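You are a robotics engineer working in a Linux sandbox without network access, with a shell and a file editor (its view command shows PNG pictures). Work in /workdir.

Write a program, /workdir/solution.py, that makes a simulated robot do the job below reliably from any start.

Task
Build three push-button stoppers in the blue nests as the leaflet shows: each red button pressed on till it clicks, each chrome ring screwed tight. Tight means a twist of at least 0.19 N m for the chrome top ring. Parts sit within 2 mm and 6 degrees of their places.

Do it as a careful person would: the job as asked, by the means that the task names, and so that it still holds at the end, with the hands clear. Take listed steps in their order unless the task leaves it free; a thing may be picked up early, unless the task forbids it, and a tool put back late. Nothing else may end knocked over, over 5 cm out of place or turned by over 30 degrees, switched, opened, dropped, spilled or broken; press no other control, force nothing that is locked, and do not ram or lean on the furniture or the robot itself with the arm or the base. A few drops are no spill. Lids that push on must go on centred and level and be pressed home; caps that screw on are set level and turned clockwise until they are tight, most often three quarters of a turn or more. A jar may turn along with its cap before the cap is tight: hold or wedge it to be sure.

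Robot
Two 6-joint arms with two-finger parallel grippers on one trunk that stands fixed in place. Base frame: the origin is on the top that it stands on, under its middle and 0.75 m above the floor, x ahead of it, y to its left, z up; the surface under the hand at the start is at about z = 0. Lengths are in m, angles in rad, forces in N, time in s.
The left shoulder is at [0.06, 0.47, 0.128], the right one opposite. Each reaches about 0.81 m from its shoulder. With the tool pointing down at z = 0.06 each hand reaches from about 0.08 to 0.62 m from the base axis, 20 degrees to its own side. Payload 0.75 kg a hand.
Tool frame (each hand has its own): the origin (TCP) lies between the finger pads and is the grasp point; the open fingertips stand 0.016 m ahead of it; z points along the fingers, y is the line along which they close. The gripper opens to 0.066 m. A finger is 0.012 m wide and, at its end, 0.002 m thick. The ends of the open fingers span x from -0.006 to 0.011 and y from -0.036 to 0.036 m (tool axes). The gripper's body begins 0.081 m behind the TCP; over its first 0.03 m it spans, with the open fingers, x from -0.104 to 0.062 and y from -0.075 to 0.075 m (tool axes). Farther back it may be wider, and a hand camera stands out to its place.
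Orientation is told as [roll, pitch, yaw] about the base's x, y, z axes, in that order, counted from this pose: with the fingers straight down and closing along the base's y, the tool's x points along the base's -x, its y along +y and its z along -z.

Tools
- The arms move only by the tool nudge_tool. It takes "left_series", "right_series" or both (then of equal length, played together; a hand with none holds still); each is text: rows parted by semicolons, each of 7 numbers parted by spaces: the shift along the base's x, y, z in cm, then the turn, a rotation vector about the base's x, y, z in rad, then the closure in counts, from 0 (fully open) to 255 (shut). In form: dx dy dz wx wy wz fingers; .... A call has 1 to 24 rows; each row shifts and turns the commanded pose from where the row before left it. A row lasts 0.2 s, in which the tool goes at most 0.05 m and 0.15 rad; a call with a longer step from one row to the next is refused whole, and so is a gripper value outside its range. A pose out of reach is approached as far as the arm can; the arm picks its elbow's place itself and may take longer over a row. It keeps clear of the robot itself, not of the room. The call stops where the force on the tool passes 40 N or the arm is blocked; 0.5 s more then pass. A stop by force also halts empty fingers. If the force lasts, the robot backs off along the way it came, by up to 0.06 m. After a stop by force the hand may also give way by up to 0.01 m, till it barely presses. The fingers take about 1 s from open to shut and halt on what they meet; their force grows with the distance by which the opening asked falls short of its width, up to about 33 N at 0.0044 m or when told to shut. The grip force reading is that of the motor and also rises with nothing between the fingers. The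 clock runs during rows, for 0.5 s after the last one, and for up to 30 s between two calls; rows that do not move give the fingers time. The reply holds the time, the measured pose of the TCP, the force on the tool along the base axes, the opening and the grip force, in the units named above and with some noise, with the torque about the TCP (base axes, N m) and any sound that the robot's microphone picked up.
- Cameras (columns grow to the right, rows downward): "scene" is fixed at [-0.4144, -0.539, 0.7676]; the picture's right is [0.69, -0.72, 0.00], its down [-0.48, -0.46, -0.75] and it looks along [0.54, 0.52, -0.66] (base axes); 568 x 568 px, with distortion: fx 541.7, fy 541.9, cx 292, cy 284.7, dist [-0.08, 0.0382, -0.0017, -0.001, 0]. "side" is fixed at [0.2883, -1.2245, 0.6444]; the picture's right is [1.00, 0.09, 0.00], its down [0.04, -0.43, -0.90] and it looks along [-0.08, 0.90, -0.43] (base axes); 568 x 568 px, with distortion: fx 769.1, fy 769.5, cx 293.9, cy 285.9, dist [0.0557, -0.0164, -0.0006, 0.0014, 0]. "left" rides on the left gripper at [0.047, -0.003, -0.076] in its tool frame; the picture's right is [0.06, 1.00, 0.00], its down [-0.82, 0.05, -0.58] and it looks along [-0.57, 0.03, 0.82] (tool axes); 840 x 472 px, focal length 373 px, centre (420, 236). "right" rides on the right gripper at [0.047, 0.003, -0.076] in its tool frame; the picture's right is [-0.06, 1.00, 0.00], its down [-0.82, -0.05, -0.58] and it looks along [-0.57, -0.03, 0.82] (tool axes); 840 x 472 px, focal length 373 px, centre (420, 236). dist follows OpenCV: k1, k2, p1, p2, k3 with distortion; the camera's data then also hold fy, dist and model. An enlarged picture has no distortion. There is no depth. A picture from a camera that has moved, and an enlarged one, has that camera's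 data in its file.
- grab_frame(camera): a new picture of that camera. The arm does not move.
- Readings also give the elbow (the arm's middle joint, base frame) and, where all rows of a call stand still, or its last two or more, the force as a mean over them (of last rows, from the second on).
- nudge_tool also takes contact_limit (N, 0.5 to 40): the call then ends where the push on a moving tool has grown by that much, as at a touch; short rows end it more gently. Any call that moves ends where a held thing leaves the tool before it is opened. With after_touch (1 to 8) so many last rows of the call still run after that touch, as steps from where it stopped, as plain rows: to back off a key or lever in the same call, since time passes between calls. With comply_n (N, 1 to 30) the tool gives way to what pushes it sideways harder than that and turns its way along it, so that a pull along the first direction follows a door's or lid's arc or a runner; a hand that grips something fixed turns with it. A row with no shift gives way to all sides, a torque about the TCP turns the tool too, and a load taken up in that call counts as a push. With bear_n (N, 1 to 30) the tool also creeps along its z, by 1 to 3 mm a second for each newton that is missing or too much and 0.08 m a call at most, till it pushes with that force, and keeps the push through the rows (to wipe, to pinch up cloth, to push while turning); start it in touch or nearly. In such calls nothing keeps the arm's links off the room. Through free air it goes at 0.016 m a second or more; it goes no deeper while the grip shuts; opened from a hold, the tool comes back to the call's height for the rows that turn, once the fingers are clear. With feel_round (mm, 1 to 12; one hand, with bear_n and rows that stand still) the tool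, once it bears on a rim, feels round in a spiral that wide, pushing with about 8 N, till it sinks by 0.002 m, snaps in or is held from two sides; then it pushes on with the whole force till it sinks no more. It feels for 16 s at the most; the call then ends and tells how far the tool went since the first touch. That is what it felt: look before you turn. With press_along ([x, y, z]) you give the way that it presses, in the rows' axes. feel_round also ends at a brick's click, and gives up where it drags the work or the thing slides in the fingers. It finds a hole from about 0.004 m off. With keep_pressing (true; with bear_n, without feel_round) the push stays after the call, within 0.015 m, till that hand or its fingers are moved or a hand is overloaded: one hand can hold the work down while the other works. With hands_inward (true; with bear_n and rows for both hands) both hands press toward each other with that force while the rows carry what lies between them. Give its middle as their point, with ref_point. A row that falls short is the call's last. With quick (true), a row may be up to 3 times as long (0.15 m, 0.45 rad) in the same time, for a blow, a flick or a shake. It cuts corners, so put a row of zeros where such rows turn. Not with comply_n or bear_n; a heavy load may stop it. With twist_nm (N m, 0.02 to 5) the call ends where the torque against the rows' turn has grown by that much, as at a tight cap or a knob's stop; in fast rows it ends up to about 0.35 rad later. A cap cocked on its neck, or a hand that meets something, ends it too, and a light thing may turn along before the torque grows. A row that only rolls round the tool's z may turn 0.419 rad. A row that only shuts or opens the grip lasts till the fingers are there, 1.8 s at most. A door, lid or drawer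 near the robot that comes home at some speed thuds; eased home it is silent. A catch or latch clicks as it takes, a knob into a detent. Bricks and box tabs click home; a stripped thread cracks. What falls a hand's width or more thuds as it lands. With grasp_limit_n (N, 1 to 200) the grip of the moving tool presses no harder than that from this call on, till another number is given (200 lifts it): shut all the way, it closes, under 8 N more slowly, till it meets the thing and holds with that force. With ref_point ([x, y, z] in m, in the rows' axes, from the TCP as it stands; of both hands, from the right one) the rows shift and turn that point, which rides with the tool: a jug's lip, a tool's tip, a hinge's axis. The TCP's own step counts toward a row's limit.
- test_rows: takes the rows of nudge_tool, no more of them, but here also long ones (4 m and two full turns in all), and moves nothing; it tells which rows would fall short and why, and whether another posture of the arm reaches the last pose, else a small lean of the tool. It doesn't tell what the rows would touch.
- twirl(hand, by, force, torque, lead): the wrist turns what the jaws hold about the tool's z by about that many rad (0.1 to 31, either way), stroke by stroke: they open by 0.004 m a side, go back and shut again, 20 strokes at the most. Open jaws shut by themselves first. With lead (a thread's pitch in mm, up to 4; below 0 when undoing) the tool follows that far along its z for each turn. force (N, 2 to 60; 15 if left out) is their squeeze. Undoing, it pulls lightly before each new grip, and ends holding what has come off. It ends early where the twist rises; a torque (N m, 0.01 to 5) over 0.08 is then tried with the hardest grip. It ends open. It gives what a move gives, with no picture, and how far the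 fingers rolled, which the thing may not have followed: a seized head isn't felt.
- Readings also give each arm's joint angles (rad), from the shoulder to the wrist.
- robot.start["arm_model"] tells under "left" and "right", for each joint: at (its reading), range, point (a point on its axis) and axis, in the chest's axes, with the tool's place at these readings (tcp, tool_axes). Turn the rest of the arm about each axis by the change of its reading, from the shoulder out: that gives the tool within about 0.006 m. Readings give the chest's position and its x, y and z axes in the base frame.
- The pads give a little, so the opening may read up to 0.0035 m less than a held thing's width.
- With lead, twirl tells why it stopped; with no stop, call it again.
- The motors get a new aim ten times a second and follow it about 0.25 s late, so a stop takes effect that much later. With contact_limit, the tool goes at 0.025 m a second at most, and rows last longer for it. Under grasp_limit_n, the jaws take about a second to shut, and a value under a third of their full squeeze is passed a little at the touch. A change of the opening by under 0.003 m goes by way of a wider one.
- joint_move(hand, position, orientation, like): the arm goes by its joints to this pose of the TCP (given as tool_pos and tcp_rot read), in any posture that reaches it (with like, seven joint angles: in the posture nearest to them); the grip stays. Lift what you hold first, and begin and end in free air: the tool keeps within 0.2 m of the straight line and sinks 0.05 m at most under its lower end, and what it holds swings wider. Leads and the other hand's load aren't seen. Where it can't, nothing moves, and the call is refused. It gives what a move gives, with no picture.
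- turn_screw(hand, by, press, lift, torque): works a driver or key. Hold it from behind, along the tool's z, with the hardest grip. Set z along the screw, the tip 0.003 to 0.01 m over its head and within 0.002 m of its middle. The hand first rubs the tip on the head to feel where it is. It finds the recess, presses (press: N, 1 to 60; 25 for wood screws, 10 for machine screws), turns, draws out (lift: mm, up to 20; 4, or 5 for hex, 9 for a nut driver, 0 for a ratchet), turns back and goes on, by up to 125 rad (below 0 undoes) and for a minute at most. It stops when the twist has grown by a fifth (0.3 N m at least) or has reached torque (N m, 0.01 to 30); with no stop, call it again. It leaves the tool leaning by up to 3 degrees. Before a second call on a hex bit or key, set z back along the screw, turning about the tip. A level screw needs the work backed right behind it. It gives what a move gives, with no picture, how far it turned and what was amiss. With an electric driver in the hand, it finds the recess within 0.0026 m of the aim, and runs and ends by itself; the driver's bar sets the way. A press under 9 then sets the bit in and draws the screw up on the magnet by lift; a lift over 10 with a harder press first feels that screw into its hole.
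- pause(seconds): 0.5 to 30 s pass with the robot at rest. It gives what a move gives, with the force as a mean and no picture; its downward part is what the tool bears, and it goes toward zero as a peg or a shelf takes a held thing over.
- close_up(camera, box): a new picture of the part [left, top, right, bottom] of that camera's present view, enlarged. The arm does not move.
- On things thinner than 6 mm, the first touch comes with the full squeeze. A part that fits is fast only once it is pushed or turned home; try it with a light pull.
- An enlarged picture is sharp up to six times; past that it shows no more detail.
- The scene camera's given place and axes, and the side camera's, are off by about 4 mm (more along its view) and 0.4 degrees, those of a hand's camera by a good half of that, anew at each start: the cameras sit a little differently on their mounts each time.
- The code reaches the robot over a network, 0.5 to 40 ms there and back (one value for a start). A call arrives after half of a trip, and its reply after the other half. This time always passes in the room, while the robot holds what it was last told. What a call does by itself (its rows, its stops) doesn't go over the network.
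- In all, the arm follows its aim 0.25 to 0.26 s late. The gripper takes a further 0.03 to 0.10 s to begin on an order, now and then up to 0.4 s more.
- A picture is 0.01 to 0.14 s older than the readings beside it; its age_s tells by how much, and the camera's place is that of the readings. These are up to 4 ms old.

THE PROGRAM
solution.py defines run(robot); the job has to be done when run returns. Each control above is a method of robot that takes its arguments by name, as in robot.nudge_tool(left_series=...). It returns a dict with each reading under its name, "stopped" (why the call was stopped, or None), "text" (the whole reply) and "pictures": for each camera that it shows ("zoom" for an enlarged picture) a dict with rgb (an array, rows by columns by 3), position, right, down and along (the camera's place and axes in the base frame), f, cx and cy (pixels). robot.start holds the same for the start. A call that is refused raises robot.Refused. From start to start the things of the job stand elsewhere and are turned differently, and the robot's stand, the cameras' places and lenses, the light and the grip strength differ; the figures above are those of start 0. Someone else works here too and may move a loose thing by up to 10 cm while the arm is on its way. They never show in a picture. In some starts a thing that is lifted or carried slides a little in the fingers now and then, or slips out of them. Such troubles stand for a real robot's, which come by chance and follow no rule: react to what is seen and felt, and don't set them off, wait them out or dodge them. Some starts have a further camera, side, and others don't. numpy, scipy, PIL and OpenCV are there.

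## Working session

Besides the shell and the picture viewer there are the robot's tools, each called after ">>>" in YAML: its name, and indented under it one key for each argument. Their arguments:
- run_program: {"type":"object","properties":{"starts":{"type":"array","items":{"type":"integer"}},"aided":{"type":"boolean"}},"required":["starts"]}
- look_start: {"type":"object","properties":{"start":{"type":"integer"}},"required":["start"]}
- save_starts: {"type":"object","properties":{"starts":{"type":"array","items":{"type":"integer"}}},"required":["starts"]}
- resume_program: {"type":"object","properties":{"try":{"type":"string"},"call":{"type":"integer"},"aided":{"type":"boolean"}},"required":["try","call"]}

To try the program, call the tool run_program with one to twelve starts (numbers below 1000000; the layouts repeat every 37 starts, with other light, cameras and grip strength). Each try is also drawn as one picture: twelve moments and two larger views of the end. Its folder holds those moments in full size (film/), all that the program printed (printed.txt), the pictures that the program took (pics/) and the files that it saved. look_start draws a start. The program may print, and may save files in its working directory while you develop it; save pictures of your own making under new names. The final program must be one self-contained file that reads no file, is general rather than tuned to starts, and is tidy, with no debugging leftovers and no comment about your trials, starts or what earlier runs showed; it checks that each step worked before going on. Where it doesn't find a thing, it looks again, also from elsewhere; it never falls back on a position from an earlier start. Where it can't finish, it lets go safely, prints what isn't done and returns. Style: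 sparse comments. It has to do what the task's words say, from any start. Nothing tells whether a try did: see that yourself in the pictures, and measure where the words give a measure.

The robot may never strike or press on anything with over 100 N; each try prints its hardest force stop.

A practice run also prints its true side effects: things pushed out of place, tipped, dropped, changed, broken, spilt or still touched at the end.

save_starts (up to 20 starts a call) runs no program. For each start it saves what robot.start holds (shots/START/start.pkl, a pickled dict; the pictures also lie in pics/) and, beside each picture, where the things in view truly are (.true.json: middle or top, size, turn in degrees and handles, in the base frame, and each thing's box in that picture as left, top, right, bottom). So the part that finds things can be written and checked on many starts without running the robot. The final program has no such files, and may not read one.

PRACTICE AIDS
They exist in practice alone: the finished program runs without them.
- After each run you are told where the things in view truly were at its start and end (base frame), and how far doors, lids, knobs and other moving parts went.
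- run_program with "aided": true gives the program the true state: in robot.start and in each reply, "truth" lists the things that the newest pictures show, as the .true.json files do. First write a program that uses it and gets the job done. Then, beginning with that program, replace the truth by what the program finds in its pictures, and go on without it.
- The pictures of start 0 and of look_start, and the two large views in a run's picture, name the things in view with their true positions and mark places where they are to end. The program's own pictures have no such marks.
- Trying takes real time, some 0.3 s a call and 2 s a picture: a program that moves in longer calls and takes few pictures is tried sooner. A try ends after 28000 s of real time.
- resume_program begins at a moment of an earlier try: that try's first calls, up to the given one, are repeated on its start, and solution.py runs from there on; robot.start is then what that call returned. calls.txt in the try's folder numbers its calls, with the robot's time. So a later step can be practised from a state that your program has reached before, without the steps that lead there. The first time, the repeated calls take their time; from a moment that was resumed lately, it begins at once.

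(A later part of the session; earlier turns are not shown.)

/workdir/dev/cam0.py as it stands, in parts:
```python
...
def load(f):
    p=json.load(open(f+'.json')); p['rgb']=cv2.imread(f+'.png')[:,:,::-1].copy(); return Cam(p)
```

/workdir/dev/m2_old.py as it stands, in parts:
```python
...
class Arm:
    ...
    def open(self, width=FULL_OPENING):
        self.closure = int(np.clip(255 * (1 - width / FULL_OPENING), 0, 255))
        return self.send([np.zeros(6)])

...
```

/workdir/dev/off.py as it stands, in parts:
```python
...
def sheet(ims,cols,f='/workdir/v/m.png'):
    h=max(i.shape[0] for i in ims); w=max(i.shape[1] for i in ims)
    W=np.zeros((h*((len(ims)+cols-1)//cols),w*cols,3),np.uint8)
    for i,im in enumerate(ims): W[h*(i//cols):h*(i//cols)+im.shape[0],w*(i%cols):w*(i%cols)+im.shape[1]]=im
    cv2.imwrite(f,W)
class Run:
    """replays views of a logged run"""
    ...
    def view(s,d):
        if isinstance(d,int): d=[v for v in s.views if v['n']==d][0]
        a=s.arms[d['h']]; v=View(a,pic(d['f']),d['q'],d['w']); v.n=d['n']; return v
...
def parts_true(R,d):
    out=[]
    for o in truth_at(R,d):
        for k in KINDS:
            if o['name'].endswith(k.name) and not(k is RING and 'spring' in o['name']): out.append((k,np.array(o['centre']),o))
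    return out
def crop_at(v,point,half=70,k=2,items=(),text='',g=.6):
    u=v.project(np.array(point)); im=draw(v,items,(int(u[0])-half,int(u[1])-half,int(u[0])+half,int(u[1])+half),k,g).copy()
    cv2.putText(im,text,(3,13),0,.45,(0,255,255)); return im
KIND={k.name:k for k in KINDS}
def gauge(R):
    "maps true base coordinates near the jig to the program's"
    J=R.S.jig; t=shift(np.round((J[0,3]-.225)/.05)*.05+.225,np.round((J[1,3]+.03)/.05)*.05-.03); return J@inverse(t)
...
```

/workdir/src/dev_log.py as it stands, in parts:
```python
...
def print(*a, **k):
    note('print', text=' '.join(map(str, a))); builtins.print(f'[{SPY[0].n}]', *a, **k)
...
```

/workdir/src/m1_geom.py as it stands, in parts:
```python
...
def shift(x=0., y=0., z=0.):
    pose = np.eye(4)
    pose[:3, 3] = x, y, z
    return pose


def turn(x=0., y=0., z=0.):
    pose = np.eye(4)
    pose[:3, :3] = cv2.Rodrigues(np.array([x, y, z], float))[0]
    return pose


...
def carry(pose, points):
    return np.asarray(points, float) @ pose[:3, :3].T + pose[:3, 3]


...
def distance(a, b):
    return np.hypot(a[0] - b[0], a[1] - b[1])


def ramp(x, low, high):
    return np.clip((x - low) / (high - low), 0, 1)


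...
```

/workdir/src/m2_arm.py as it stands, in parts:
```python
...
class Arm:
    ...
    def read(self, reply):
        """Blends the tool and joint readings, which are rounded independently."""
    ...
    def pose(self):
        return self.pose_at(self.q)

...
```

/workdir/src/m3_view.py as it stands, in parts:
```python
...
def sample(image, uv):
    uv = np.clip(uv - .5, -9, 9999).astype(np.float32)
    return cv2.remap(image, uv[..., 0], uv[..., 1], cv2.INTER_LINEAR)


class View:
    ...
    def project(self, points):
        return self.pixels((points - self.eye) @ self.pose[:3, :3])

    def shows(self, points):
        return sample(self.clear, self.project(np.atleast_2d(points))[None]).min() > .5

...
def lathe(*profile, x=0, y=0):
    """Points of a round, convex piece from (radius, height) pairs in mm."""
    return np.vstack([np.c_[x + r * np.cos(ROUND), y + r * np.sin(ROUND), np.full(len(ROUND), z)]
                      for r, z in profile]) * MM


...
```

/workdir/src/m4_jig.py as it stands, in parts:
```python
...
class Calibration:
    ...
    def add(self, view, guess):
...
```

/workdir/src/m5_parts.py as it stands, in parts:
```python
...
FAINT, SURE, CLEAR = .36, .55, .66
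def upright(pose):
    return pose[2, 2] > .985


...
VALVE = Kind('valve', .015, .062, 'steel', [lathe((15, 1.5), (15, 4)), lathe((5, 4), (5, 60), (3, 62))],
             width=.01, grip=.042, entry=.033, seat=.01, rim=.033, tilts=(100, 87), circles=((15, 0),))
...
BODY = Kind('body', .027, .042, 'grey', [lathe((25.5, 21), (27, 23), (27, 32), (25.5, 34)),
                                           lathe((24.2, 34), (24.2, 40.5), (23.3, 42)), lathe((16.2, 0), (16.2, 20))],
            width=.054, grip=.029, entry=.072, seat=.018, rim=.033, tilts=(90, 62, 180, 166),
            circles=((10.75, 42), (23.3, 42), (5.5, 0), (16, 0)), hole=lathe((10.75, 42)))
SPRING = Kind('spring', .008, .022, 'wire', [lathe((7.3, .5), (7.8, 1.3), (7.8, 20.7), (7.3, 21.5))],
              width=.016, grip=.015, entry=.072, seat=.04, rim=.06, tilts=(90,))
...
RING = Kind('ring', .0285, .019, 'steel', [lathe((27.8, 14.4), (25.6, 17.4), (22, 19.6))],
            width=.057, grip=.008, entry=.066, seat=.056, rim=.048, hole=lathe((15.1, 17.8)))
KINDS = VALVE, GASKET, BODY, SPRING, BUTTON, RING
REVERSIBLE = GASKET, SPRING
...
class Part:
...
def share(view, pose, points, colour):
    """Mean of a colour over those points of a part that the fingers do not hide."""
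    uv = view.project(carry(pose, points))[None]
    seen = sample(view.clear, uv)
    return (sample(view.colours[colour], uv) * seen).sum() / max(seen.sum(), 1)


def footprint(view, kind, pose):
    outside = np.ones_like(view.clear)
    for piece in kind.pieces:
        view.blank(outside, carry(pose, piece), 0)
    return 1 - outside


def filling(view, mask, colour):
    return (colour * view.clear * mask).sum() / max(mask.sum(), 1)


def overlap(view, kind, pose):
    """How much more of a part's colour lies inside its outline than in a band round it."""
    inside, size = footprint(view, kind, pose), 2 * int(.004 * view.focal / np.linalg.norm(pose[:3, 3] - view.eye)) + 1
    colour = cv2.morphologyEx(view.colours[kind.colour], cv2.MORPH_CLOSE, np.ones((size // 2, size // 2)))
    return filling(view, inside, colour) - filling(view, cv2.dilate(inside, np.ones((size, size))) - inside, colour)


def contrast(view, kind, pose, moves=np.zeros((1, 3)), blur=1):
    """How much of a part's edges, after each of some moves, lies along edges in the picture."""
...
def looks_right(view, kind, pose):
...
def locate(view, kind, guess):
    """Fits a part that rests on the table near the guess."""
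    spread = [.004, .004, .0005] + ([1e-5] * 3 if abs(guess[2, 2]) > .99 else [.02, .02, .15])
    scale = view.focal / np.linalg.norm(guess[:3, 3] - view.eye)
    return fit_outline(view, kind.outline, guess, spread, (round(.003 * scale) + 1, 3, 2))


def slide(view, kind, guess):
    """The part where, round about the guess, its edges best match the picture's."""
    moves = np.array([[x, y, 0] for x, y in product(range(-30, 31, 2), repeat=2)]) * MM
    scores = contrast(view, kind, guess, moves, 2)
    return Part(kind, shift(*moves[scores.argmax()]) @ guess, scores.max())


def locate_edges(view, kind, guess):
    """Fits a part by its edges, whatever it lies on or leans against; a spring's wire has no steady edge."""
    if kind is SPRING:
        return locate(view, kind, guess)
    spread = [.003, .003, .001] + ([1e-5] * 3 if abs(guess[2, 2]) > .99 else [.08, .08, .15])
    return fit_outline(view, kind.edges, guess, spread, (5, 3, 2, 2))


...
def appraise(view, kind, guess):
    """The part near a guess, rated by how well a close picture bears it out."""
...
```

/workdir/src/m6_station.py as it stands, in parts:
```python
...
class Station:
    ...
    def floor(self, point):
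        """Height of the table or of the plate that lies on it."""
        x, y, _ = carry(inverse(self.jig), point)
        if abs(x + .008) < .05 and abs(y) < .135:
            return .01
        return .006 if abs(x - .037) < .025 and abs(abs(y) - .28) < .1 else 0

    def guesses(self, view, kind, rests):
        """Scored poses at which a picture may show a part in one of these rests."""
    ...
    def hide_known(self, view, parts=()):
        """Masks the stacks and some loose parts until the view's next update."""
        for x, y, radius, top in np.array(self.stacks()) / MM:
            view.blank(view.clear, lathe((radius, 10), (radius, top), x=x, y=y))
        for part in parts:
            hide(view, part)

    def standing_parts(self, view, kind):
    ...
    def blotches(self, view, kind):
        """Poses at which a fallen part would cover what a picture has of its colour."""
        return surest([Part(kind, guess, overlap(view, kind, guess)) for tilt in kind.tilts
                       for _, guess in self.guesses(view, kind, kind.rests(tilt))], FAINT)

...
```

```bash
cd /workdir; ls runs | cut -c1-3 | uniq -c | tr '\n' ' '; cat > dev/k2.py <<'E'
# first sights of standing parts (and examine views): would examine accept them?
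exec(open('/workdir/dev/off.py').read())
from multiprocessing import Pool
ONLY=sys.argv[2].split(',') if len(sys.argv)>2 else [k.name for k in KINDS]
def work(name):
    R=Run(name); out=[]; G=gauge(R); S=R.S; lastpick=-9
    fits=[(i,l[2]['state']['fitted']) for i,l in enumerate(R.log) if l[:2]==('note','fit')]
    picks=[i for i,l in enumerate(R.log) if l[:2]==('note','pick')]
    firsts=set()
    for i in picks:
        d=[d for d in R.views if d['i']>i and 'sight>' in d['tags']][:1]
        if d: firsts.add(d[0]['n'])
    for d in R.views:
        if d['n'] not in firsts: continue
        s=d['tags'].get('sight>')
        if not upright(s['pose']) or s['kind'] not in ONLY: continue
        k=KIND[s['kind']]; at=Part(k,s['pose']).middle
        if not any(kk is k and distance(carry(G,c),at)<.012 and (o.get('tilt',0)%(180 if k in REVERSIBLE else 360))<8 for kk,c,o in parts_true(R,d)): continue
        S.fitted[:]=[f for i,f in fits if i<d['i']][-1]
        v=R.view(d); S.hide_known(v)
        seen=[p.quality for p in S.standing_parts(v,k) if distance(p.middle,at)<.012]
        a=appraise(v,k,s['pose'])
        out.append(dict(run=name,n=d['n'],kind=k.name,pose=s['pose'],seen=max(seen,default=0),app=float(a.quality),fitted=list(S.fitted)))
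    return out
D=sum(Pool(2).map(work,[os.path.basename(d) for p in sys.argv[1].split(',') for d in sorted(glob.glob('/workdir/runs/'+p+'*'))],1),[])
pickle.dump(D,open('/workdir/dev/first.pkl' if len(sys.argv)<3 else '/tmp/first.pkl','wb'))
for k in KINDS:
    E=[x for x in D if x['kind']==k.name]
    if E: print(k.name,len(E),'seen',np.percentile([x['seen'] for x in E],[0,2,5,10,50])*100,'app',np.percentile([x['app'] for x in E],[0,2,5,10,50])*100,'rejected',[(x['run'][1:3]+'_'+x['run'][9:],x['n'],round(float(x['seen']),2),round(x['app'],2)) for x in E if x['seen']<.45 and x['app']<CLEAR])
E
time python3 dev/k2.py 018,019,02
```

```text
      1 002       1 003       1 004       3 005       1 006       2 007       2 008       1 009       1 010       1 011       6 012       4 013       3 014       8 015       1 016       1 017      12 018       8 019       8 020      10 021      12 022      12 023 valve 200 seen [ 0.   0.  72.1 82.1 98.8] app [ 0.   0.  85.9 90.3 95.8] rejected [('19_12', 417, 0.0, 0.0), ('19_19', 63, 0.0, 0.0), ('20_7', 107, 0.0, 0.0), ('22_85', 144, 0.0, 0.0), ('22_85', 149, 0.0, 0.0), ('23_111', 133, 0.0, 0.0), ('23_122', 99, 0.0, 0.0)]
gasket 211 seen [  0.   74.3  95.  100.  124.4] app [86.1 90.6 92.8 94.4 99.9] rejected []
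body 245 seen [ 0.   0.   0.  56.3 89.5] app [  0.    0.    0.   83.5 103.1] rejected [('18_11', 406, 0.0, 0.0), ('18_14', 302, 0.0, 0.0), ('18_14', 399, 0.0, 0.0), ('18_9', 269, 0.0, 0.0), ('19_5', 378, 0.0, 0.0), ('19_9', 131, 0.0, 0.0), ('20_4', 417, 0.0, 0.0), ('21_46', 396, 0.0, 0.0), ('22_83', 349, 0.0, 0.0), ('22_85', 564, 0.0, 0.0), ('22_86', 402, 0.0, 0.0), ('22_88', 395, 0.0, 0.0), ('22_88', 417, 0.0, 0.0), ('22_88', 463, 0.0, 0.0), ('22_92', 382, 0.0, 0.0), ('23_116', 601, 0.0, 0.0), ('23_118', 341, 0.0, 0.0), ('23_118', 518, 0.0, 0.0), ('23_122', 380, 0.0, 0.0)]
spring 180 seen [ 0.  22.3 46.5 58.1 76.8] app [51.  63.6 68.5 74.  86.8] rejected [('18_15', 449, 0.0, 0.61), ('19_14', 123, 0.41, 0.51), ('21_45', 380, 0.44, 0.63)]
button 132 seen [42.7 67.1 67.9 77.6 94.1] app [69.2 77.8 89.1 91.4 99.2] rejected []
ring 121 seen [ 0.   0.   0.  36.7 67.2] app [ 0.   0.  75.5 83.1 90.4] rejected [('22_85', 802, 0.0, 0.0), ('22_85', 807, 0.0, 0.0), ('23_115', 1313, 0.0, 0.0), ('23_122', 645, 0.0, 0.0), ('23_122', 661, 0.0, 0.0)]
real	2m51.510s
user	5m9.598s
sys	0m5.609s
```

```bash
cd /workdir; cat > dev/k3.py <<'E'
exec(open('/workdir/dev/off.py').read())
D=pickle.load(open(sys.argv[1] if len(sys.argv)>1 else '/workdir/dev/first.pkl','rb')); ims=[]
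for x in D:
    if x['seen']<.45 and x['app']<CLEAR:
        R=Run(x['run']); v=R.view(x['n']); k=KIND[x['kind']]; f=locate_edges(v,k,x['pose']); p=f.pose
        s={'valve':lambda:[share(v,p,lathe((2, 20), (2, 35), (2, 50), (10, 4)),c) for c in('grey','steel')],
           'body':lambda:[share(v,p,lathe((6, 42), (14, 42), (20, 42), (26, 32)),c) for c in('grey','black')],
           'ring':lambda:[share(v,p,lathe((20, 19), (24, 18)),c) for c in('grey','steel')]+[share(v,p,lathe((5, 17), (10, 17)),'steel')],'spring':lambda:[0]}[k.name]()
        print(x['run'],x['n'],k.name,np.array(s)*100,'con',round(float(contrast(v,k,p)[0]),2),'sup',round(f.support,2))
        ims.append((k.name,crop_at(v,Part(k,p).middle,90,1,[(k.edges,p,(0,0,255))],f"{x['run'][1:3]}_{x['run'][9:]} {x['n']}",1)))
sheet([i for _,i in sorted(ims,key=lambda t:t[0])],8)
E
python3 dev/k3.py
```

```text
018_start11 406 body [93.5 26.7] con 0.93 sup 0.7
018_start14 302 body [100.   37.6] con 0.83 sup 0.92
018_start14 399 body [94.3 44.6] con 0.86 sup 0.65
018_start15 449 spring [0] con 1.0 sup 0.67
018_start9 269 body [96.  36.4] con 0.91 sup 0.78
019_start12 417 valve [98.2 26.3] con 0.97 sup 0.89
019_start14 123 spring [0] con 0.84 sup 0.62
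019_start19 63 valve [93.7 31.5] con 0.94 sup 0.98
019_start5 378 body [94.5 27.7] con 0.9 sup 0.72
019_start9 131 body [96.  30.5] con 0.9 sup 0.67
020_start4 417 body [100.   26.7] con 0.73 sup 0.86
020_start7 107 valve [96.8 24.3] con 0.95 sup 0.92
021_start45 380 spring [0] con 0.67 sup 0.56
021_start46 396 body [92.6 32.9] con 0.9 sup 0.77
022_start83 349 body [93.4 28.8] con 0.91 sup 0.77
022_start85 144 valve [82.8 23.9] con 0.97 sup 0.98
022_start85 149 valve [99.6 36.7] con 0.98 sup 0.98
022_start85 564 body [96.3 24.5] con 0.92 sup 0.65
022_start85 802 ring [100.   57.6  48.9] con 0.88 sup 0.74
022_start85 807 ring [100.   42.8   0. ] con 0.93 sup 0.76
022_start86 402 body [99.6 38.2] con 0.75 sup 0.87
022_start88 395 body [100.   35.7] con 0.84 sup 0.88
022_start88 417 body [81.7 44.5] con 0.9 sup 0.83
022_start88 463 body [94.7 36.4] con 0.88 sup 0.72
022_start92 382 body [100.   25.3] con 0.69 sup 0.58
023_start111 133 valve [96.1 21.6] con 0.97 sup 0.98
023_start115 1313 ring [100.   72.9  48.1] con 0.94 sup 0.77
023_start116 601 body [94.6 27.1] con 0.92 sup 0.77
023_start118 341 body [99.8 31.4] con 0.83 sup 0.71
023_start118 518 body [95.6 33.5] con 0.9 sup 0.71
023_start122 99 valve [83.8 24.6] con 0.96 sup 0.98
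023_start122 380 body [95.4 23.8] con 0.91 sup 0.65
023_start122 645 ring [99.9 39.9  0. ] con 0.94 sup 0.72
023_start122 661 ring [100.   54.4  61.4] con 0.9 sup 0.76
```

View /workdir/v/m.png

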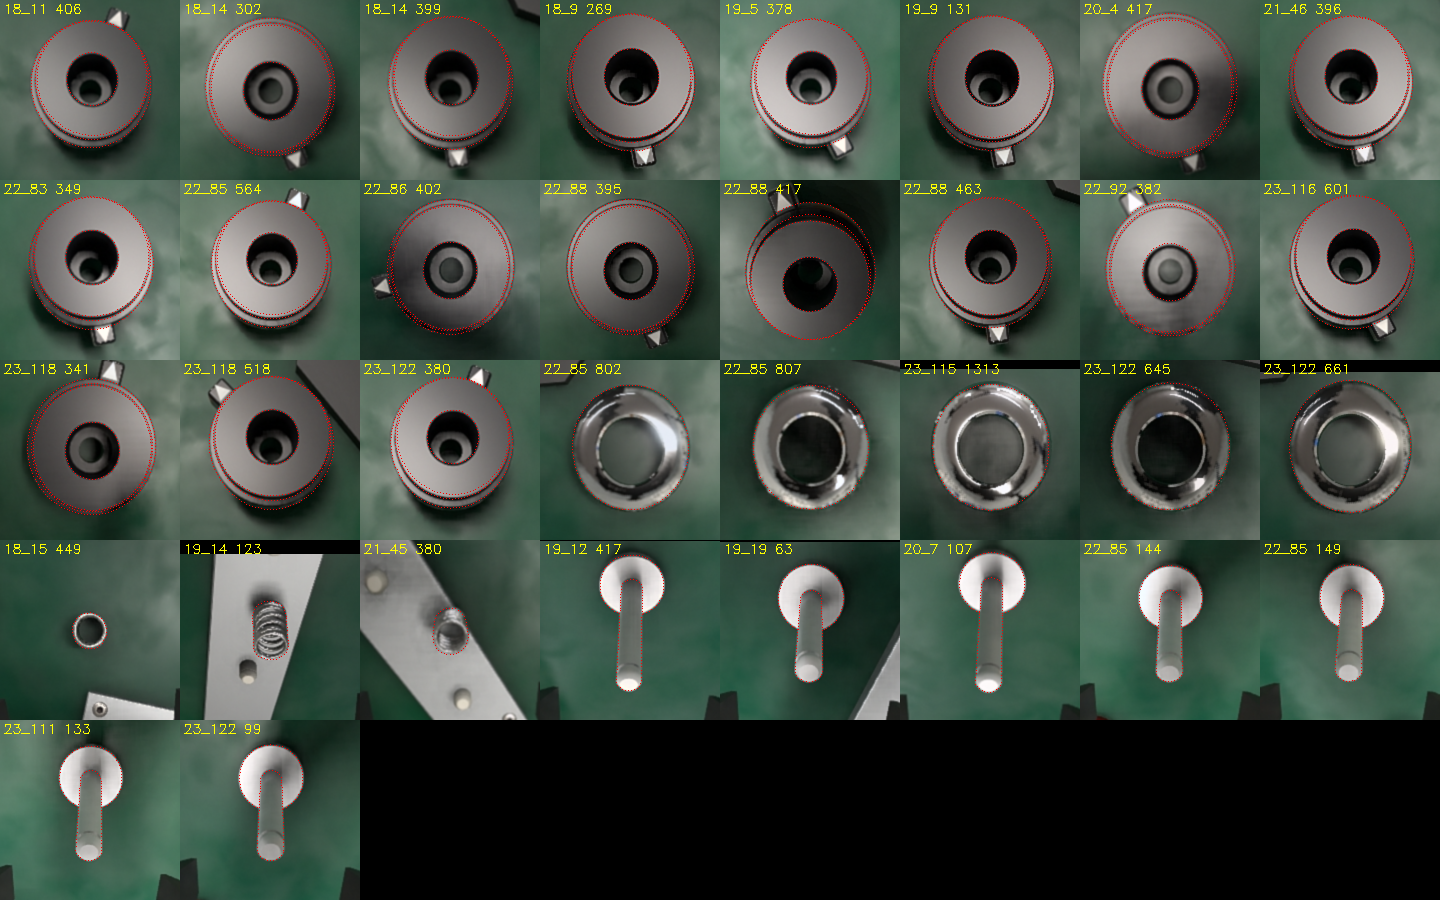

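```bash
cd /workdir; cat > dev/k4.py <<'E'
# spring candidates (true and false) in close and survey views
exec(open('/workdir/dev/off.py').read())
from multiprocessing import Pool
def work(name):
    R=Run(name); out=[]; G=gauge(R); S=R.S
    fits=[(-1,[0,0,0])]+[(i,l[2]['state']['fitted']) for i,l in enumerate(R.log) if l[:2]==('note','fit')]
    cal=[i for i,l in enumerate(R.log) if l[:2]==('note','cal')][0]; first=fits[1][0]
    use=[d for d in R.views if 'part_at' in d['tags']]
    use=use[::max(len(use)//14,1)]
    use+=[d for d in R.views if d['tags'].get('sight>',{}).get('kind')=='spring']
    use+=[d for d in R.views if cal<d['i']<first][::2]
    for d in use:
        T=[(carry(G,c),o) for kk,c,o in parts_true(R,d) if kk is SPRING]
        S.fitted[:]=[f for i,f in fits if i<d['i']][-1]
        v=R.view(d); S.hide_known(v)
        C=[(s,g) for s,g in S.guesses(v,SPRING,[shift()])]+[(p.quality,p.pose) for p in S.blotches(v,SPRING)[:8]]
        for s,g in C:
            f=locate(v,SPRING,g); m=Part(SPRING,f.pose).middle; lab='no'; tilt=None
            for c,o in T:
                if distance(c,m)<.016:
                    tilt=o.get('tilt',0); lab='near'
                    if distance(c,m)<.005 and (min(tilt,180-tilt)<10)==upright(g): lab='yes'
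            out.append(dict(run=name,n=d['n'],pose=f.pose,up=upright(g),score=float(s),sup=f.support,ov=float(overlap(v,SPRING,f.pose)),right=bool(looks_right(v,SPRING,f.pose)),lab=lab,dist=np.linalg.norm(m-v.eye),floor=S.floor(m),fitted=list(S.fitted),shows=bool(v.shows(m))))
    return out
D=sum(Pool(2).map(work,[os.path.basename(d) for p in ('019','02') for d in sorted(glob.glob('/workdir/runs/'+p+'*'))],1),[])
pickle.dump(D,open('/workdir/dev/springs.pkl','wb'))
import collections
print(collections.Counter((x['up'],x['lab'],x['dist']<.23) for x in D))
E
time timeout 570 python3 dev/k4.py
```

```text
real	9m30.022s
user	0m0.871s
sys	0m0.102s
```

```bash
cd /workdir; pkill -f k4.py; (OMP_NUM_THREADS=1 OPENBLAS_NUM_THREADS=1 nohup python3 dev/k4.py > /tmp/k4.out 2>&1 &); sleep 1; ps aux | grep k4 | head -5
```

```text
agent    10412  0.0  0.0   4320  2636 ?        S    08:06   0:00 grep k4
```

```bash
cd /workdir; while pgrep -f dev/k4.p[y] >/dev/null; do sleep 5; done; cat /tmp/k4.out
```

```text
Counter({(np.True_, 'no', np.False_): 4095, (np.False_, 'no', np.False_): 2683, (np.False_, 'near', np.True_): 1747, (np.False_, 'near', np.False_): 1485, (np.False_, 'no', np.True_): 1206, (np.True_, 'no', np.True_): 1165, (np.True_, 'yes', np.True_): 326, (np.True_, 'yes', np.False_): 312, (np.False_, 'yes', np.True_): 155, (np.True_, 'near', np.True_): 48, (np.True_, 'near', np.False_): 48, (np.False_, 'yes', np.False_): 37})
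```

```bash
cd /workdir; cat > dev/k5.py <<'E'
# coil measures on cached spring candidates
exec(open('/workdir/dev/off.py').read())
from multiprocessing import Pool
D=pickle.load(open('/workdir/dev/springs.pkl','rb'))
D=[x for x in D if x['lab']=='yes' or x['lab']=='no' and x['sup']>.3]
COIL=lathe(*((7,z) for z in np.arange(1,21.5,2)))
def feats(v,pose):
    light=np.log(v.image[...,1]+12); gx,gy=cv2.Sobel(light,-1,1,0)/8,cv2.Sobel(light,-1,0,1)/8
    uv=v.project(carry(pose,COIL)); t=v.project(carry(pose@turn(z=.02),COIL))-uv; t/=np.linalg.norm(t,axis=1)[:,None]+1e-9
    out=[]
    for sg in (1,1.7):
        J=sample(cv2.GaussianBlur(np.dstack([gx*gx,gx*gy,gy*gy]),(0,0),sg),uv[None])[0]
        along=np.sqrt(np.maximum(J[:,0]*t[:,0]**2+2*J[:,1]*t[:,0]*t[:,1]+J[:,2]*t[:,1]**2,0)); across=np.sqrt(np.maximum(J[:,0]+J[:,2]-along**2,0))
        c=sample(v.clear,uv[None])[0]
        out+=[(ramp(across-along,0,.03)*c).mean(),(ramp(across,.015,.05)*c).mean(),((across-along)/(across+along+.01)*c).mean(),(ramp(across,.015,.04)*(across-along)/(across+along+.001)*c).mean()]
    return out
def work(name):
    R=Run(name); out=[]; n=None
    for x in D:
        if x['run']==name:
            if x['n']!=n: n=x['n']; R.S.fitted[:]=x['fitted']; v=R.view(n); R.S.hide_known(v)
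            out.append(dict(x,f=feats(v,x['pose'])))
    return out
E=sum(Pool(2).map(work,sorted({x['run'] for x in D}),1),[])
pickle.dump(E,open('/tmp/coil.pkl','wb'))
E
cat > dev/k6.py <<'E'
import pickle,numpy as np
np.set_printoptions(precision=2,suppress=True,linewidth=200)
E=pickle.load(open('/tmp/coil.pkl','rb'))
for up in (True,False):
  for close in (True,False):
    S=[x for x in E if x['up']==up and (x['dist']<.23)==close and x['shows']]
    Y=[x for x in S if x['lab']=='yes']; N=[x for x in S if x['lab']=='no']; P=[x for x in Y if x['floor']>0]
    print('up',up,'close',close,len(Y),len(P),len(N))
    F={'sc*sup':lambda x:x['score']*x['sup'],'app':lambda x:(x['ov']+.3*min(x['sup']-.25,.3))*x['right']}
    for k in range(8): F[k]=lambda x,k=k:x['f'][k]
    for k,f in F.items(): print(' ',str(k).ljust(7),'yes',np.percentile([f(x) for x in Y],[0,2,10,50]),'plate',np.percentile([f(x) for x in P] or [0],[0,10,50]),'no',np.percentile([f(x) for x in N],[50,90,99,100]))
E
time OMP_NUM_THREADS=1 python3 dev/k5.py; python3 dev/k6.py
```

```text
up True close True 323 26 224
  sc*sup  yes [0.11 0.38 0.56 0.8 ] plate [0.11 0.39 0.56] no [0.21 0.3  0.76 0.8 ]
  app     yes [0.29 0.63 0.74 0.99] plate [0.5  0.63 0.74] no [0.41 0.57 0.94 1.01]
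  0       yes [0.43 0.65 0.75 0.84] plate [0.64 0.69 0.74] no [0.37 0.56 0.86 0.89]
  1       yes [0.53 0.81 0.93 0.98] plate [0.83 0.87 0.96] no [0.53 0.81 0.98 1.  ]
  2       yes [0.2  0.26 0.31 0.37] plate [0.23 0.25 0.29] no [0.1  0.22 0.4  0.41]
  3       yes [0.21 0.28 0.33 0.39] plate [0.25 0.27 0.31] no [0.12 0.24 0.42 0.43]
  4       yes [0.44 0.69 0.78 0.9 ] plate [0.68 0.72 0.77] no [0.41 0.58 0.92 0.95]
  5       yes [0.53 0.85 0.97 1.  ] plate [0.91 0.93 0.99] no [0.6  0.88 1.   1.  ]
  6       yes [0.2  0.25 0.31 0.38] plate [0.22 0.24 0.28] no [0.11 0.26 0.4  0.44]
  7       yes [0.21 0.26 0.33 0.4 ] plate [0.24 0.25 0.3 ] no [0.12 0.24 0.42 0.45]
up True close False 308 28 1548
  sc*sup  yes [0.12 0.32 0.56 0.89] plate [0.12 0.26 0.49] no [0.26 0.38 0.5  0.65]
  app     yes [0.21 0.49 0.67 0.91] plate [0.21 0.4  0.6 ] no [0.37 0.55 0.66 0.75]
  0       yes [0.36 0.42 0.51 0.72] plate [0.4  0.46 0.63] no [0.38 0.5  0.63 1.  ]
  1       yes [0.52 0.6  0.95 1.  ] plate [0.79 0.94 0.98] no [0.63 0.88 0.97 1.  ]
  2       yes [-0.01  0.03  0.11  0.22] plate [0.03 0.06 0.15] no [0.06 0.14 0.24 0.54]
  3       yes [-0.01  0.04  0.11  0.23] plate [0.03 0.08 0.16] no [0.1  0.18 0.26 0.56]
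  4       yes [0.34 0.4  0.5  0.73] plate [0.34 0.45 0.63] no [0.4  0.53 0.67 1.  ]
  5       yes [0.52 0.61 0.97 1.  ] plate [0.83 0.97 1.  ] no [0.72 0.95 1.   1.  ]
  6       yes [-0.01  0.02  0.09  0.2 ] plate [0.01 0.06 0.13] no [0.06 0.14 0.26 0.51]
  7       yes [-0.01  0.03  0.1   0.21] plate [0.01 0.07 0.14] no [0.09 0.17 0.26 0.53]
up False close True 155 0 671
  sc*sup  yes [0.06 0.08 0.11 0.27] plate [0. 0. 0.] no [0.19 0.25 0.51 0.57]
  app     yes [0.   0.   0.43 0.73] plate [0. 0. 0.] no [0.   0.6  0.81 0.85]
  0       yes [0.39 0.39 0.57 0.68] plate [0. 0. 0.] no [0.24 0.4  0.6  0.66]
  1       yes [0.7  0.75 0.86 0.94] plate [0. 0. 0.] no [0.54 0.73 0.9  0.98]
  2       yes [0.02 0.04 0.14 0.24] plate [0. 0. 0.] no [-0.08  0.06  0.22  0.25]
  3       yes [0.03 0.05 0.15 0.25] plate [0. 0. 0.] no [0.02 0.1  0.31 0.35]
  4       yes [0.38 0.4  0.58 0.69] plate [0. 0. 0.] no [0.24 0.41 0.62 0.69]
  5       yes [0.76 0.81 0.89 0.98] plate [0. 0. 0.] no [0.62 0.82 0.97 1.  ]
  6       yes [0.02 0.04 0.14 0.23] plate [0. 0. 0.] no [-0.08  0.06  0.23  0.26]
  7       yes [0.02 0.05 0.15 0.24] plate [0. 0. 0.] no [-0.    0.09  0.32  0.35]
up False close False 37 0 1982
  sc*sup  yes [0.16 0.17 0.21 0.36] plate [0. 0. 0.] no [0.22 0.31 0.4  0.54]
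  app     yes [0.   0.   0.   0.74] plate [0. 0. 0.] no [0.   0.6  0.69 0.77]
  0       yes [0.37 0.38 0.55 0.64] plate [0. 0. 0.] no [0.34 0.5  0.58 0.67]
  1       yes [0.8  0.83 0.92 0.99] plate [0. 0. 0.] no [0.73 0.91 0.98 1.  ]
  2       yes [0.01 0.02 0.12 0.2 ] plate [0. 0. 0.] no [0.01 0.11 0.18 0.24]
  3       yes [-0.01  0.    0.12  0.2 ] plate [0. 0. 0.] no [0.05 0.14 0.2  0.29]
  4       yes [0.41 0.43 0.57 0.64] plate [0. 0. 0.] no [0.34 0.5  0.58 0.7 ]
  5       yes [0.91 0.93 0.94 1.  ] plate [0. 0. 0.] no [0.82 0.97 1.   1.  ]
  6       yes [0.02 0.02 0.11 0.19] plate [0. 0. 0.] no [-0.    0.1   0.16  0.26]
  7       yes [0.02 0.03 0.12 0.19] plate [0. 0. 0.] no [0.03 0.12 0.18 0.28]
real	1m17.067s
user	2m10.768s
sys	0m6.415s
```

```bash
cd /workdir; cat > dev/k7.py <<'E'
exec(open('/workdir/dev/off.py').read())
E=[x for x in pickle.load(open('/tmp/coil.pkl','rb')) if x['dist']<.23 and x['shows']]
app=lambda x:(x['ov']+.3*min(x['sup']-.25,.3))
q=lambda x:(min(app(x),.9)+x['f'][0])/2
def uniq(L,n):
    out=[];seen=set()
    for x in L:
        if (x['run'],x['n']) not in seen: seen.add((x['run'],x['n'])); out.append(x)
    return out[:n]
rows=[]
for up in (True,False):
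    S=[x for x in E if x['up']==up]
    rows+=uniq(sorted([x for x in S if x['lab']=='no'],key=lambda x:-q(x)),18)+uniq(sorted([x for x in S if x['lab']=='yes'],key=q),9)
    print(up,np.percentile([q(x)*100 for x in S if x['lab']=='yes'],[0,2,10,50]),np.percentile([q(x)*100 for x in S if x['lab']=='no'],[50,90,95,99,100]))
ims=[]
for x in rows:
    v=Run(x['run']).view(x['n']); ims.append(crop_at(v,Part(SPRING,x['pose']).middle,40,2,[(SPRING.outline,x['pose'],(0,0,255))],f"{x['lab']} {app(x):.2f} {x['f'][0]:.2f} {int(x['right'])}",1))
sheet(ims,9)
E
python3 dev/k7.py
```

```text
True [56.3 65.  77.8 85.3] [38.3 51.4 55.8 85.1 88.2]
False [39.7 42.4 58.2 70.9] [40.3 51.  56.5 64.5 70.1]
```

View /workdir/v/m.png

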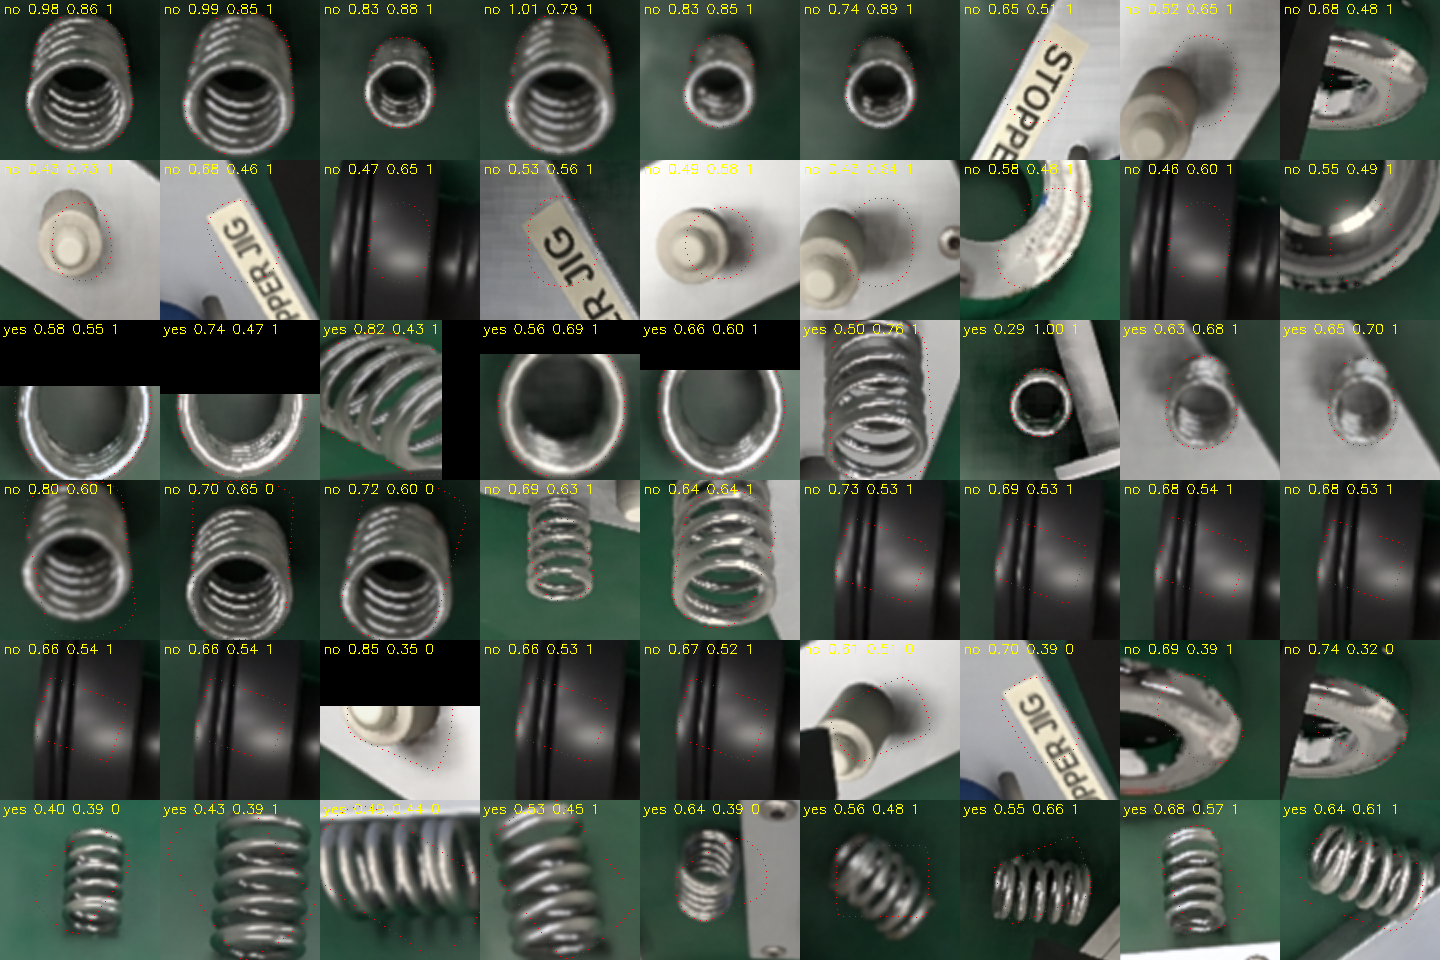

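```bash
cd /workdir; cat > dev/k8.py <<'E'
# standing hypotheses by edges alone: true and false
exec(open('/workdir/dev/off.py').read())
from multiprocessing import Pool
RING.circles=((15.1,17.8),)
def work(name):
    R=Run(name); out=[]; G=gauge(R); S=R.S
    fits=[(-1,[0,0,0])]+[(i,l[2]['state']['fitted']) for i,l in enumerate(R.log) if l[:2]==('note','fit')]
    use=[d for d in R.views if 'part_at' in d['tags']]
    use=use[::max(len(use)//20,1)]
    last=-9
    for d in R.views:
        if 'sight>' in d['tags']:
            if d['n']>last+6 and d['tags']['sight>']['kind'] in('valve','body','ring'): use.append(d)
            last=d['n']
    for d in use:
        T=[(kk,carry(G,c),o) for kk,c,o in parts_true(R,d)]
        at=d['tags']['part_at']['at'] if 'part_at' in d['tags'] else d['tags']['sight>']['pose'][:3,3]
        S.fitted[:]=[f for i,f in fits if i<d['i']][-1]
        v=R.view(d); S.hide_known(v)
        for k in (VALVE,BODY,RING):
            g=slide(v,k,shift(*at[:2],S.floor(at))); f=locate_edges(v,k,g.pose); m=Part(k,f.pose).middle
            lab=[f"{kk.name}{o.get('tilt',0):.0f}" for kk,c,o in T if distance(c,m)<.03]
            yes=any(kk is k and distance(c,m)<.008 and o.get('tilt',0)<8 for kk,c,o in T)
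            fp=footprint(v,k,f.pose)
            out.append(dict(run=name,n=d['n'],kind=k.name,pose=f.pose,sup=f.support,con=float(contrast(v,k,f.pose)[0]),grey=filling(v,fp,v.colours['grey']),own=filling(v,fp,v.colours[k.colour]),right=bool(looks_right(v,k,f.pose)),yes=yes,lab=lab))
    return out
D=sum(Pool(2).map(work,[os.path.basename(d) for p in ('019','02') for d in sorted(glob.glob('/workdir/runs/'+p+'*'))],1),[])
pickle.dump(D,open('/workdir/dev/stand.pkl','wb'))
E
cat > dev/k9.py <<'E'
exec(open('/workdir/dev/off.py').read())
RING.circles=((15.1,17.8),)
D=pickle.load(open('/workdir/dev/stand.pkl','rb')); ims=[]
q=lambda x:(x['sup']+x['con'])/2
for k in (VALVE,BODY,RING):
    Y=[x for x in D if x['kind']==k.name and x['yes']]; N=[x for x in D if x['kind']==k.name and not x['yes']]
    print(k.name,len(Y),len(N))
    for nm,f in dict(q=q,con=lambda x:x['con'],sup=lambda x:x['sup'],grey=lambda x:x['grey']).items(): print('  ',nm,np.percentile([f(x)*100 for x in Y],[0,2,5,10,50]),np.percentile([f(x)*100 for x in N],[50,90,95,99,100]))
    N.sort(key=lambda x:-q(x))
    print([(round(q(x),2),round(x['con'],2),x['right'],x['lab']) for x in N[:24]])
    for x in N[:36:2]:
        v=Run(x['run']).view(x['n']); ims.append(crop_at(v,Part(k,x['pose']).middle,80,1,[(k.edges,x['pose'],(0,0,255))],f"{x['con']:.2f} {x['sup']:.2f} {int(x['right'])} {','.join(x['lab'])}",1))
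sheet(ims,9)
E
time OMP_NUM_THREADS=1 OPENBLAS_NUM_THREADS=1 timeout 550 python3 dev/k8.py; python3 dev/k9.py
```

```text
valve 165 731
   q [77.4 82.6 84.6 87.  92. ] [33.8 48.2 51.1 57.8 63.3]
   con [67.6 76.9 82.8 85.3 90.9] [35.6 58.7 64.1 70.7 74.6]
   sup [78.6 80.7 83.3 85.7 93.7] [30.7 43.1 46.9 55.1 60.7]
   grey [73.1 91.8 94.5 96.2 98.9] [ 70.8  93.6  97.3 100.  100. ]
[(np.float64(0.63), 0.67, False, []), (np.float64(0.61), 0.65, False, []), (np.float64(0.61), 0.66, False, []), (np.float64(0.61), 0.72, False, ['gasket180']), (np.float64(0.6), 0.63, False, ['ring0']), (np.float64(0.6), 0.61, False, ['ring0']), (np.float64(0.59), 0.62, False, ['ring0']), (np.float64(0.58), 0.69, False, []), (np.float64(0.58), 0.7, False, []), (np.float64(0.57), 0.72, False, ['ring0']), (np.float64(0.57), 0.68, False, ['ring0']), (np.float64(0.55), 0.7, False, ['gasket0']), (np.float64(0.55), 0.63, False, ['body0']), (np.float64(0.55), 0.66, False, ['gasket0']), (np.float64(0.55), 0.68, False, ['body90']), (np.float64(0.54), 0.71, False, ['body90']), (np.float64(0.54), 0.66, False, ['ring0']), (np.float64(0.54), 0.68, False, ['ring0']), (np.float64(0.54), 0.57, False, ['ring0']), (np.float64(0.54), 0.69, False, ['gasket180']), (np.float64(0.53), 0.7, False, ['gasket180']), (np.float64(0.53), 0.55, False, ['button0']), (np.float64(0.53), 0.6, False, ['ring0']), (np.float64(0.53), 0.65, False, ['body0'])]
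body 207 689
   q [66.1 69.2 72.1 73.4 79.9] [27.3 60.3 62.4 68.  70.8]
   con [66.6 72.4 75.5 77.8 85. ] [25.9 73.5 76.5 80.6 86.8]
   sup [56.1 63.  65.4 67.1 74.7] [26.4 47.5 51.2 56.6 59.2]
   grey [79.7 81.4 83.5 84.8 91.2] [ 51.4  78.5  82.5  98.2 100. ]
[(np.float64(0.71), 0.86, False, []), (np.float64(0.71), 0.86, False, []), (np.float64(0.69), 0.81, False, ['ring0']), (np.float64(0.69), 0.79, False, []), (np.float64(0.69), 0.85, False, []), (np.float64(0.68), 0.79, False, []), (np.float64(0.68), 0.8, False, []), (np.float64(0.68), 0.81, False, []), (np.float64(0.68), 0.8, False, []), (np.float64(0.66), 0.77, False, ['ring0']), (np.float64(0.66), 0.74, False, ['ring0']), (np.float64(0.66), 0.79, False, ['ring0']), (np.float64(0.65), 0.82, False, ['ring0']), (np.float64(0.65), 0.76, False, ['ring0']), (np.float64(0.65), 0.75, False, ['ring0']), (np.float64(0.65), 0.79, False, ['ring0']), (np.float64(0.65), 0.73, False, []), (np.float64(0.65), 0.87, False, ['ring0']), (np.float64(0.64), 0.77, False, ['ring0']), (np.float64(0.64), 0.73, False, ['ring0']), (np.float64(0.64), 0.73, False, ['ring0']), (np.float64(0.63), 0.79, False, ['ring0']), (np.float64(0.63), 0.72, False, ['ring0']), (np.float64(0.63), 0.72, True, ['body180'])]
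ring 116 780
   q [44.  75.6 77.6 79.9 86. ] [34.4 87.9 90.3 93.4 97.3]
   con [27.9 84.7 85.9 91.  96. ] [ 34.3  92.4  94.9  99.8 100. ]
   sup [55.6 60.  64.5 66.8 77.3] [34.3 86.4 89.3 93.5 95.7]
   grey [ 7.  68.4 69.6 70.6 75.5] [ 72.8  96.9  97.9  99.8 100. ]
[(np.float64(0.97), 0.99, False, ['body0']), (np.float64(0.96), 0.97, False, ['body0']), (np.float64(0.96), 0.96, False, ['body0']), (np.float64(0.95), 1.0, True, []), (np.float64(0.95), 1.0, True, []), (np.float64(0.94), 0.93, False, ['body0']), (np.float64(0.94), 0.95, False, ['body0']), (np.float64(0.94), 0.94, False, ['body0']), (np.float64(0.93), 0.98, True, []), (np.float64(0.93), 0.93, False, ['body0']), (np.float64(0.93), 0.93, False, ['body0']), (np.float64(0.93), 0.93, False, ['body0']), (np.float64(0.93), 1.0, True, []), (np.float64(0.93), 0.91, False, ['body0']), (np.float64(0.93), 0.9, False, ['body0']), (np.float64(0.92), 0.95, True, ['body0']), (np.float64(0.92), 0.92, False, ['body0']), (np.float64(0.92), 0.95, False, ['body0']), (np.float64(0.92), 0.93, False, ['body0']), (np.float64(0.92), 0.92, False, ['body0']), (np.float64(0.92), 0.92, False, ['body0']), (np.float64(0.92), 0.93, False, ['body0']), (np.float64(0.92), 0.95, True, ['body0']), (np.float64(0.92), 0.96, True, [])]
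real	1m39.695s
user	3m6.024s
sys	0m5.413s
```

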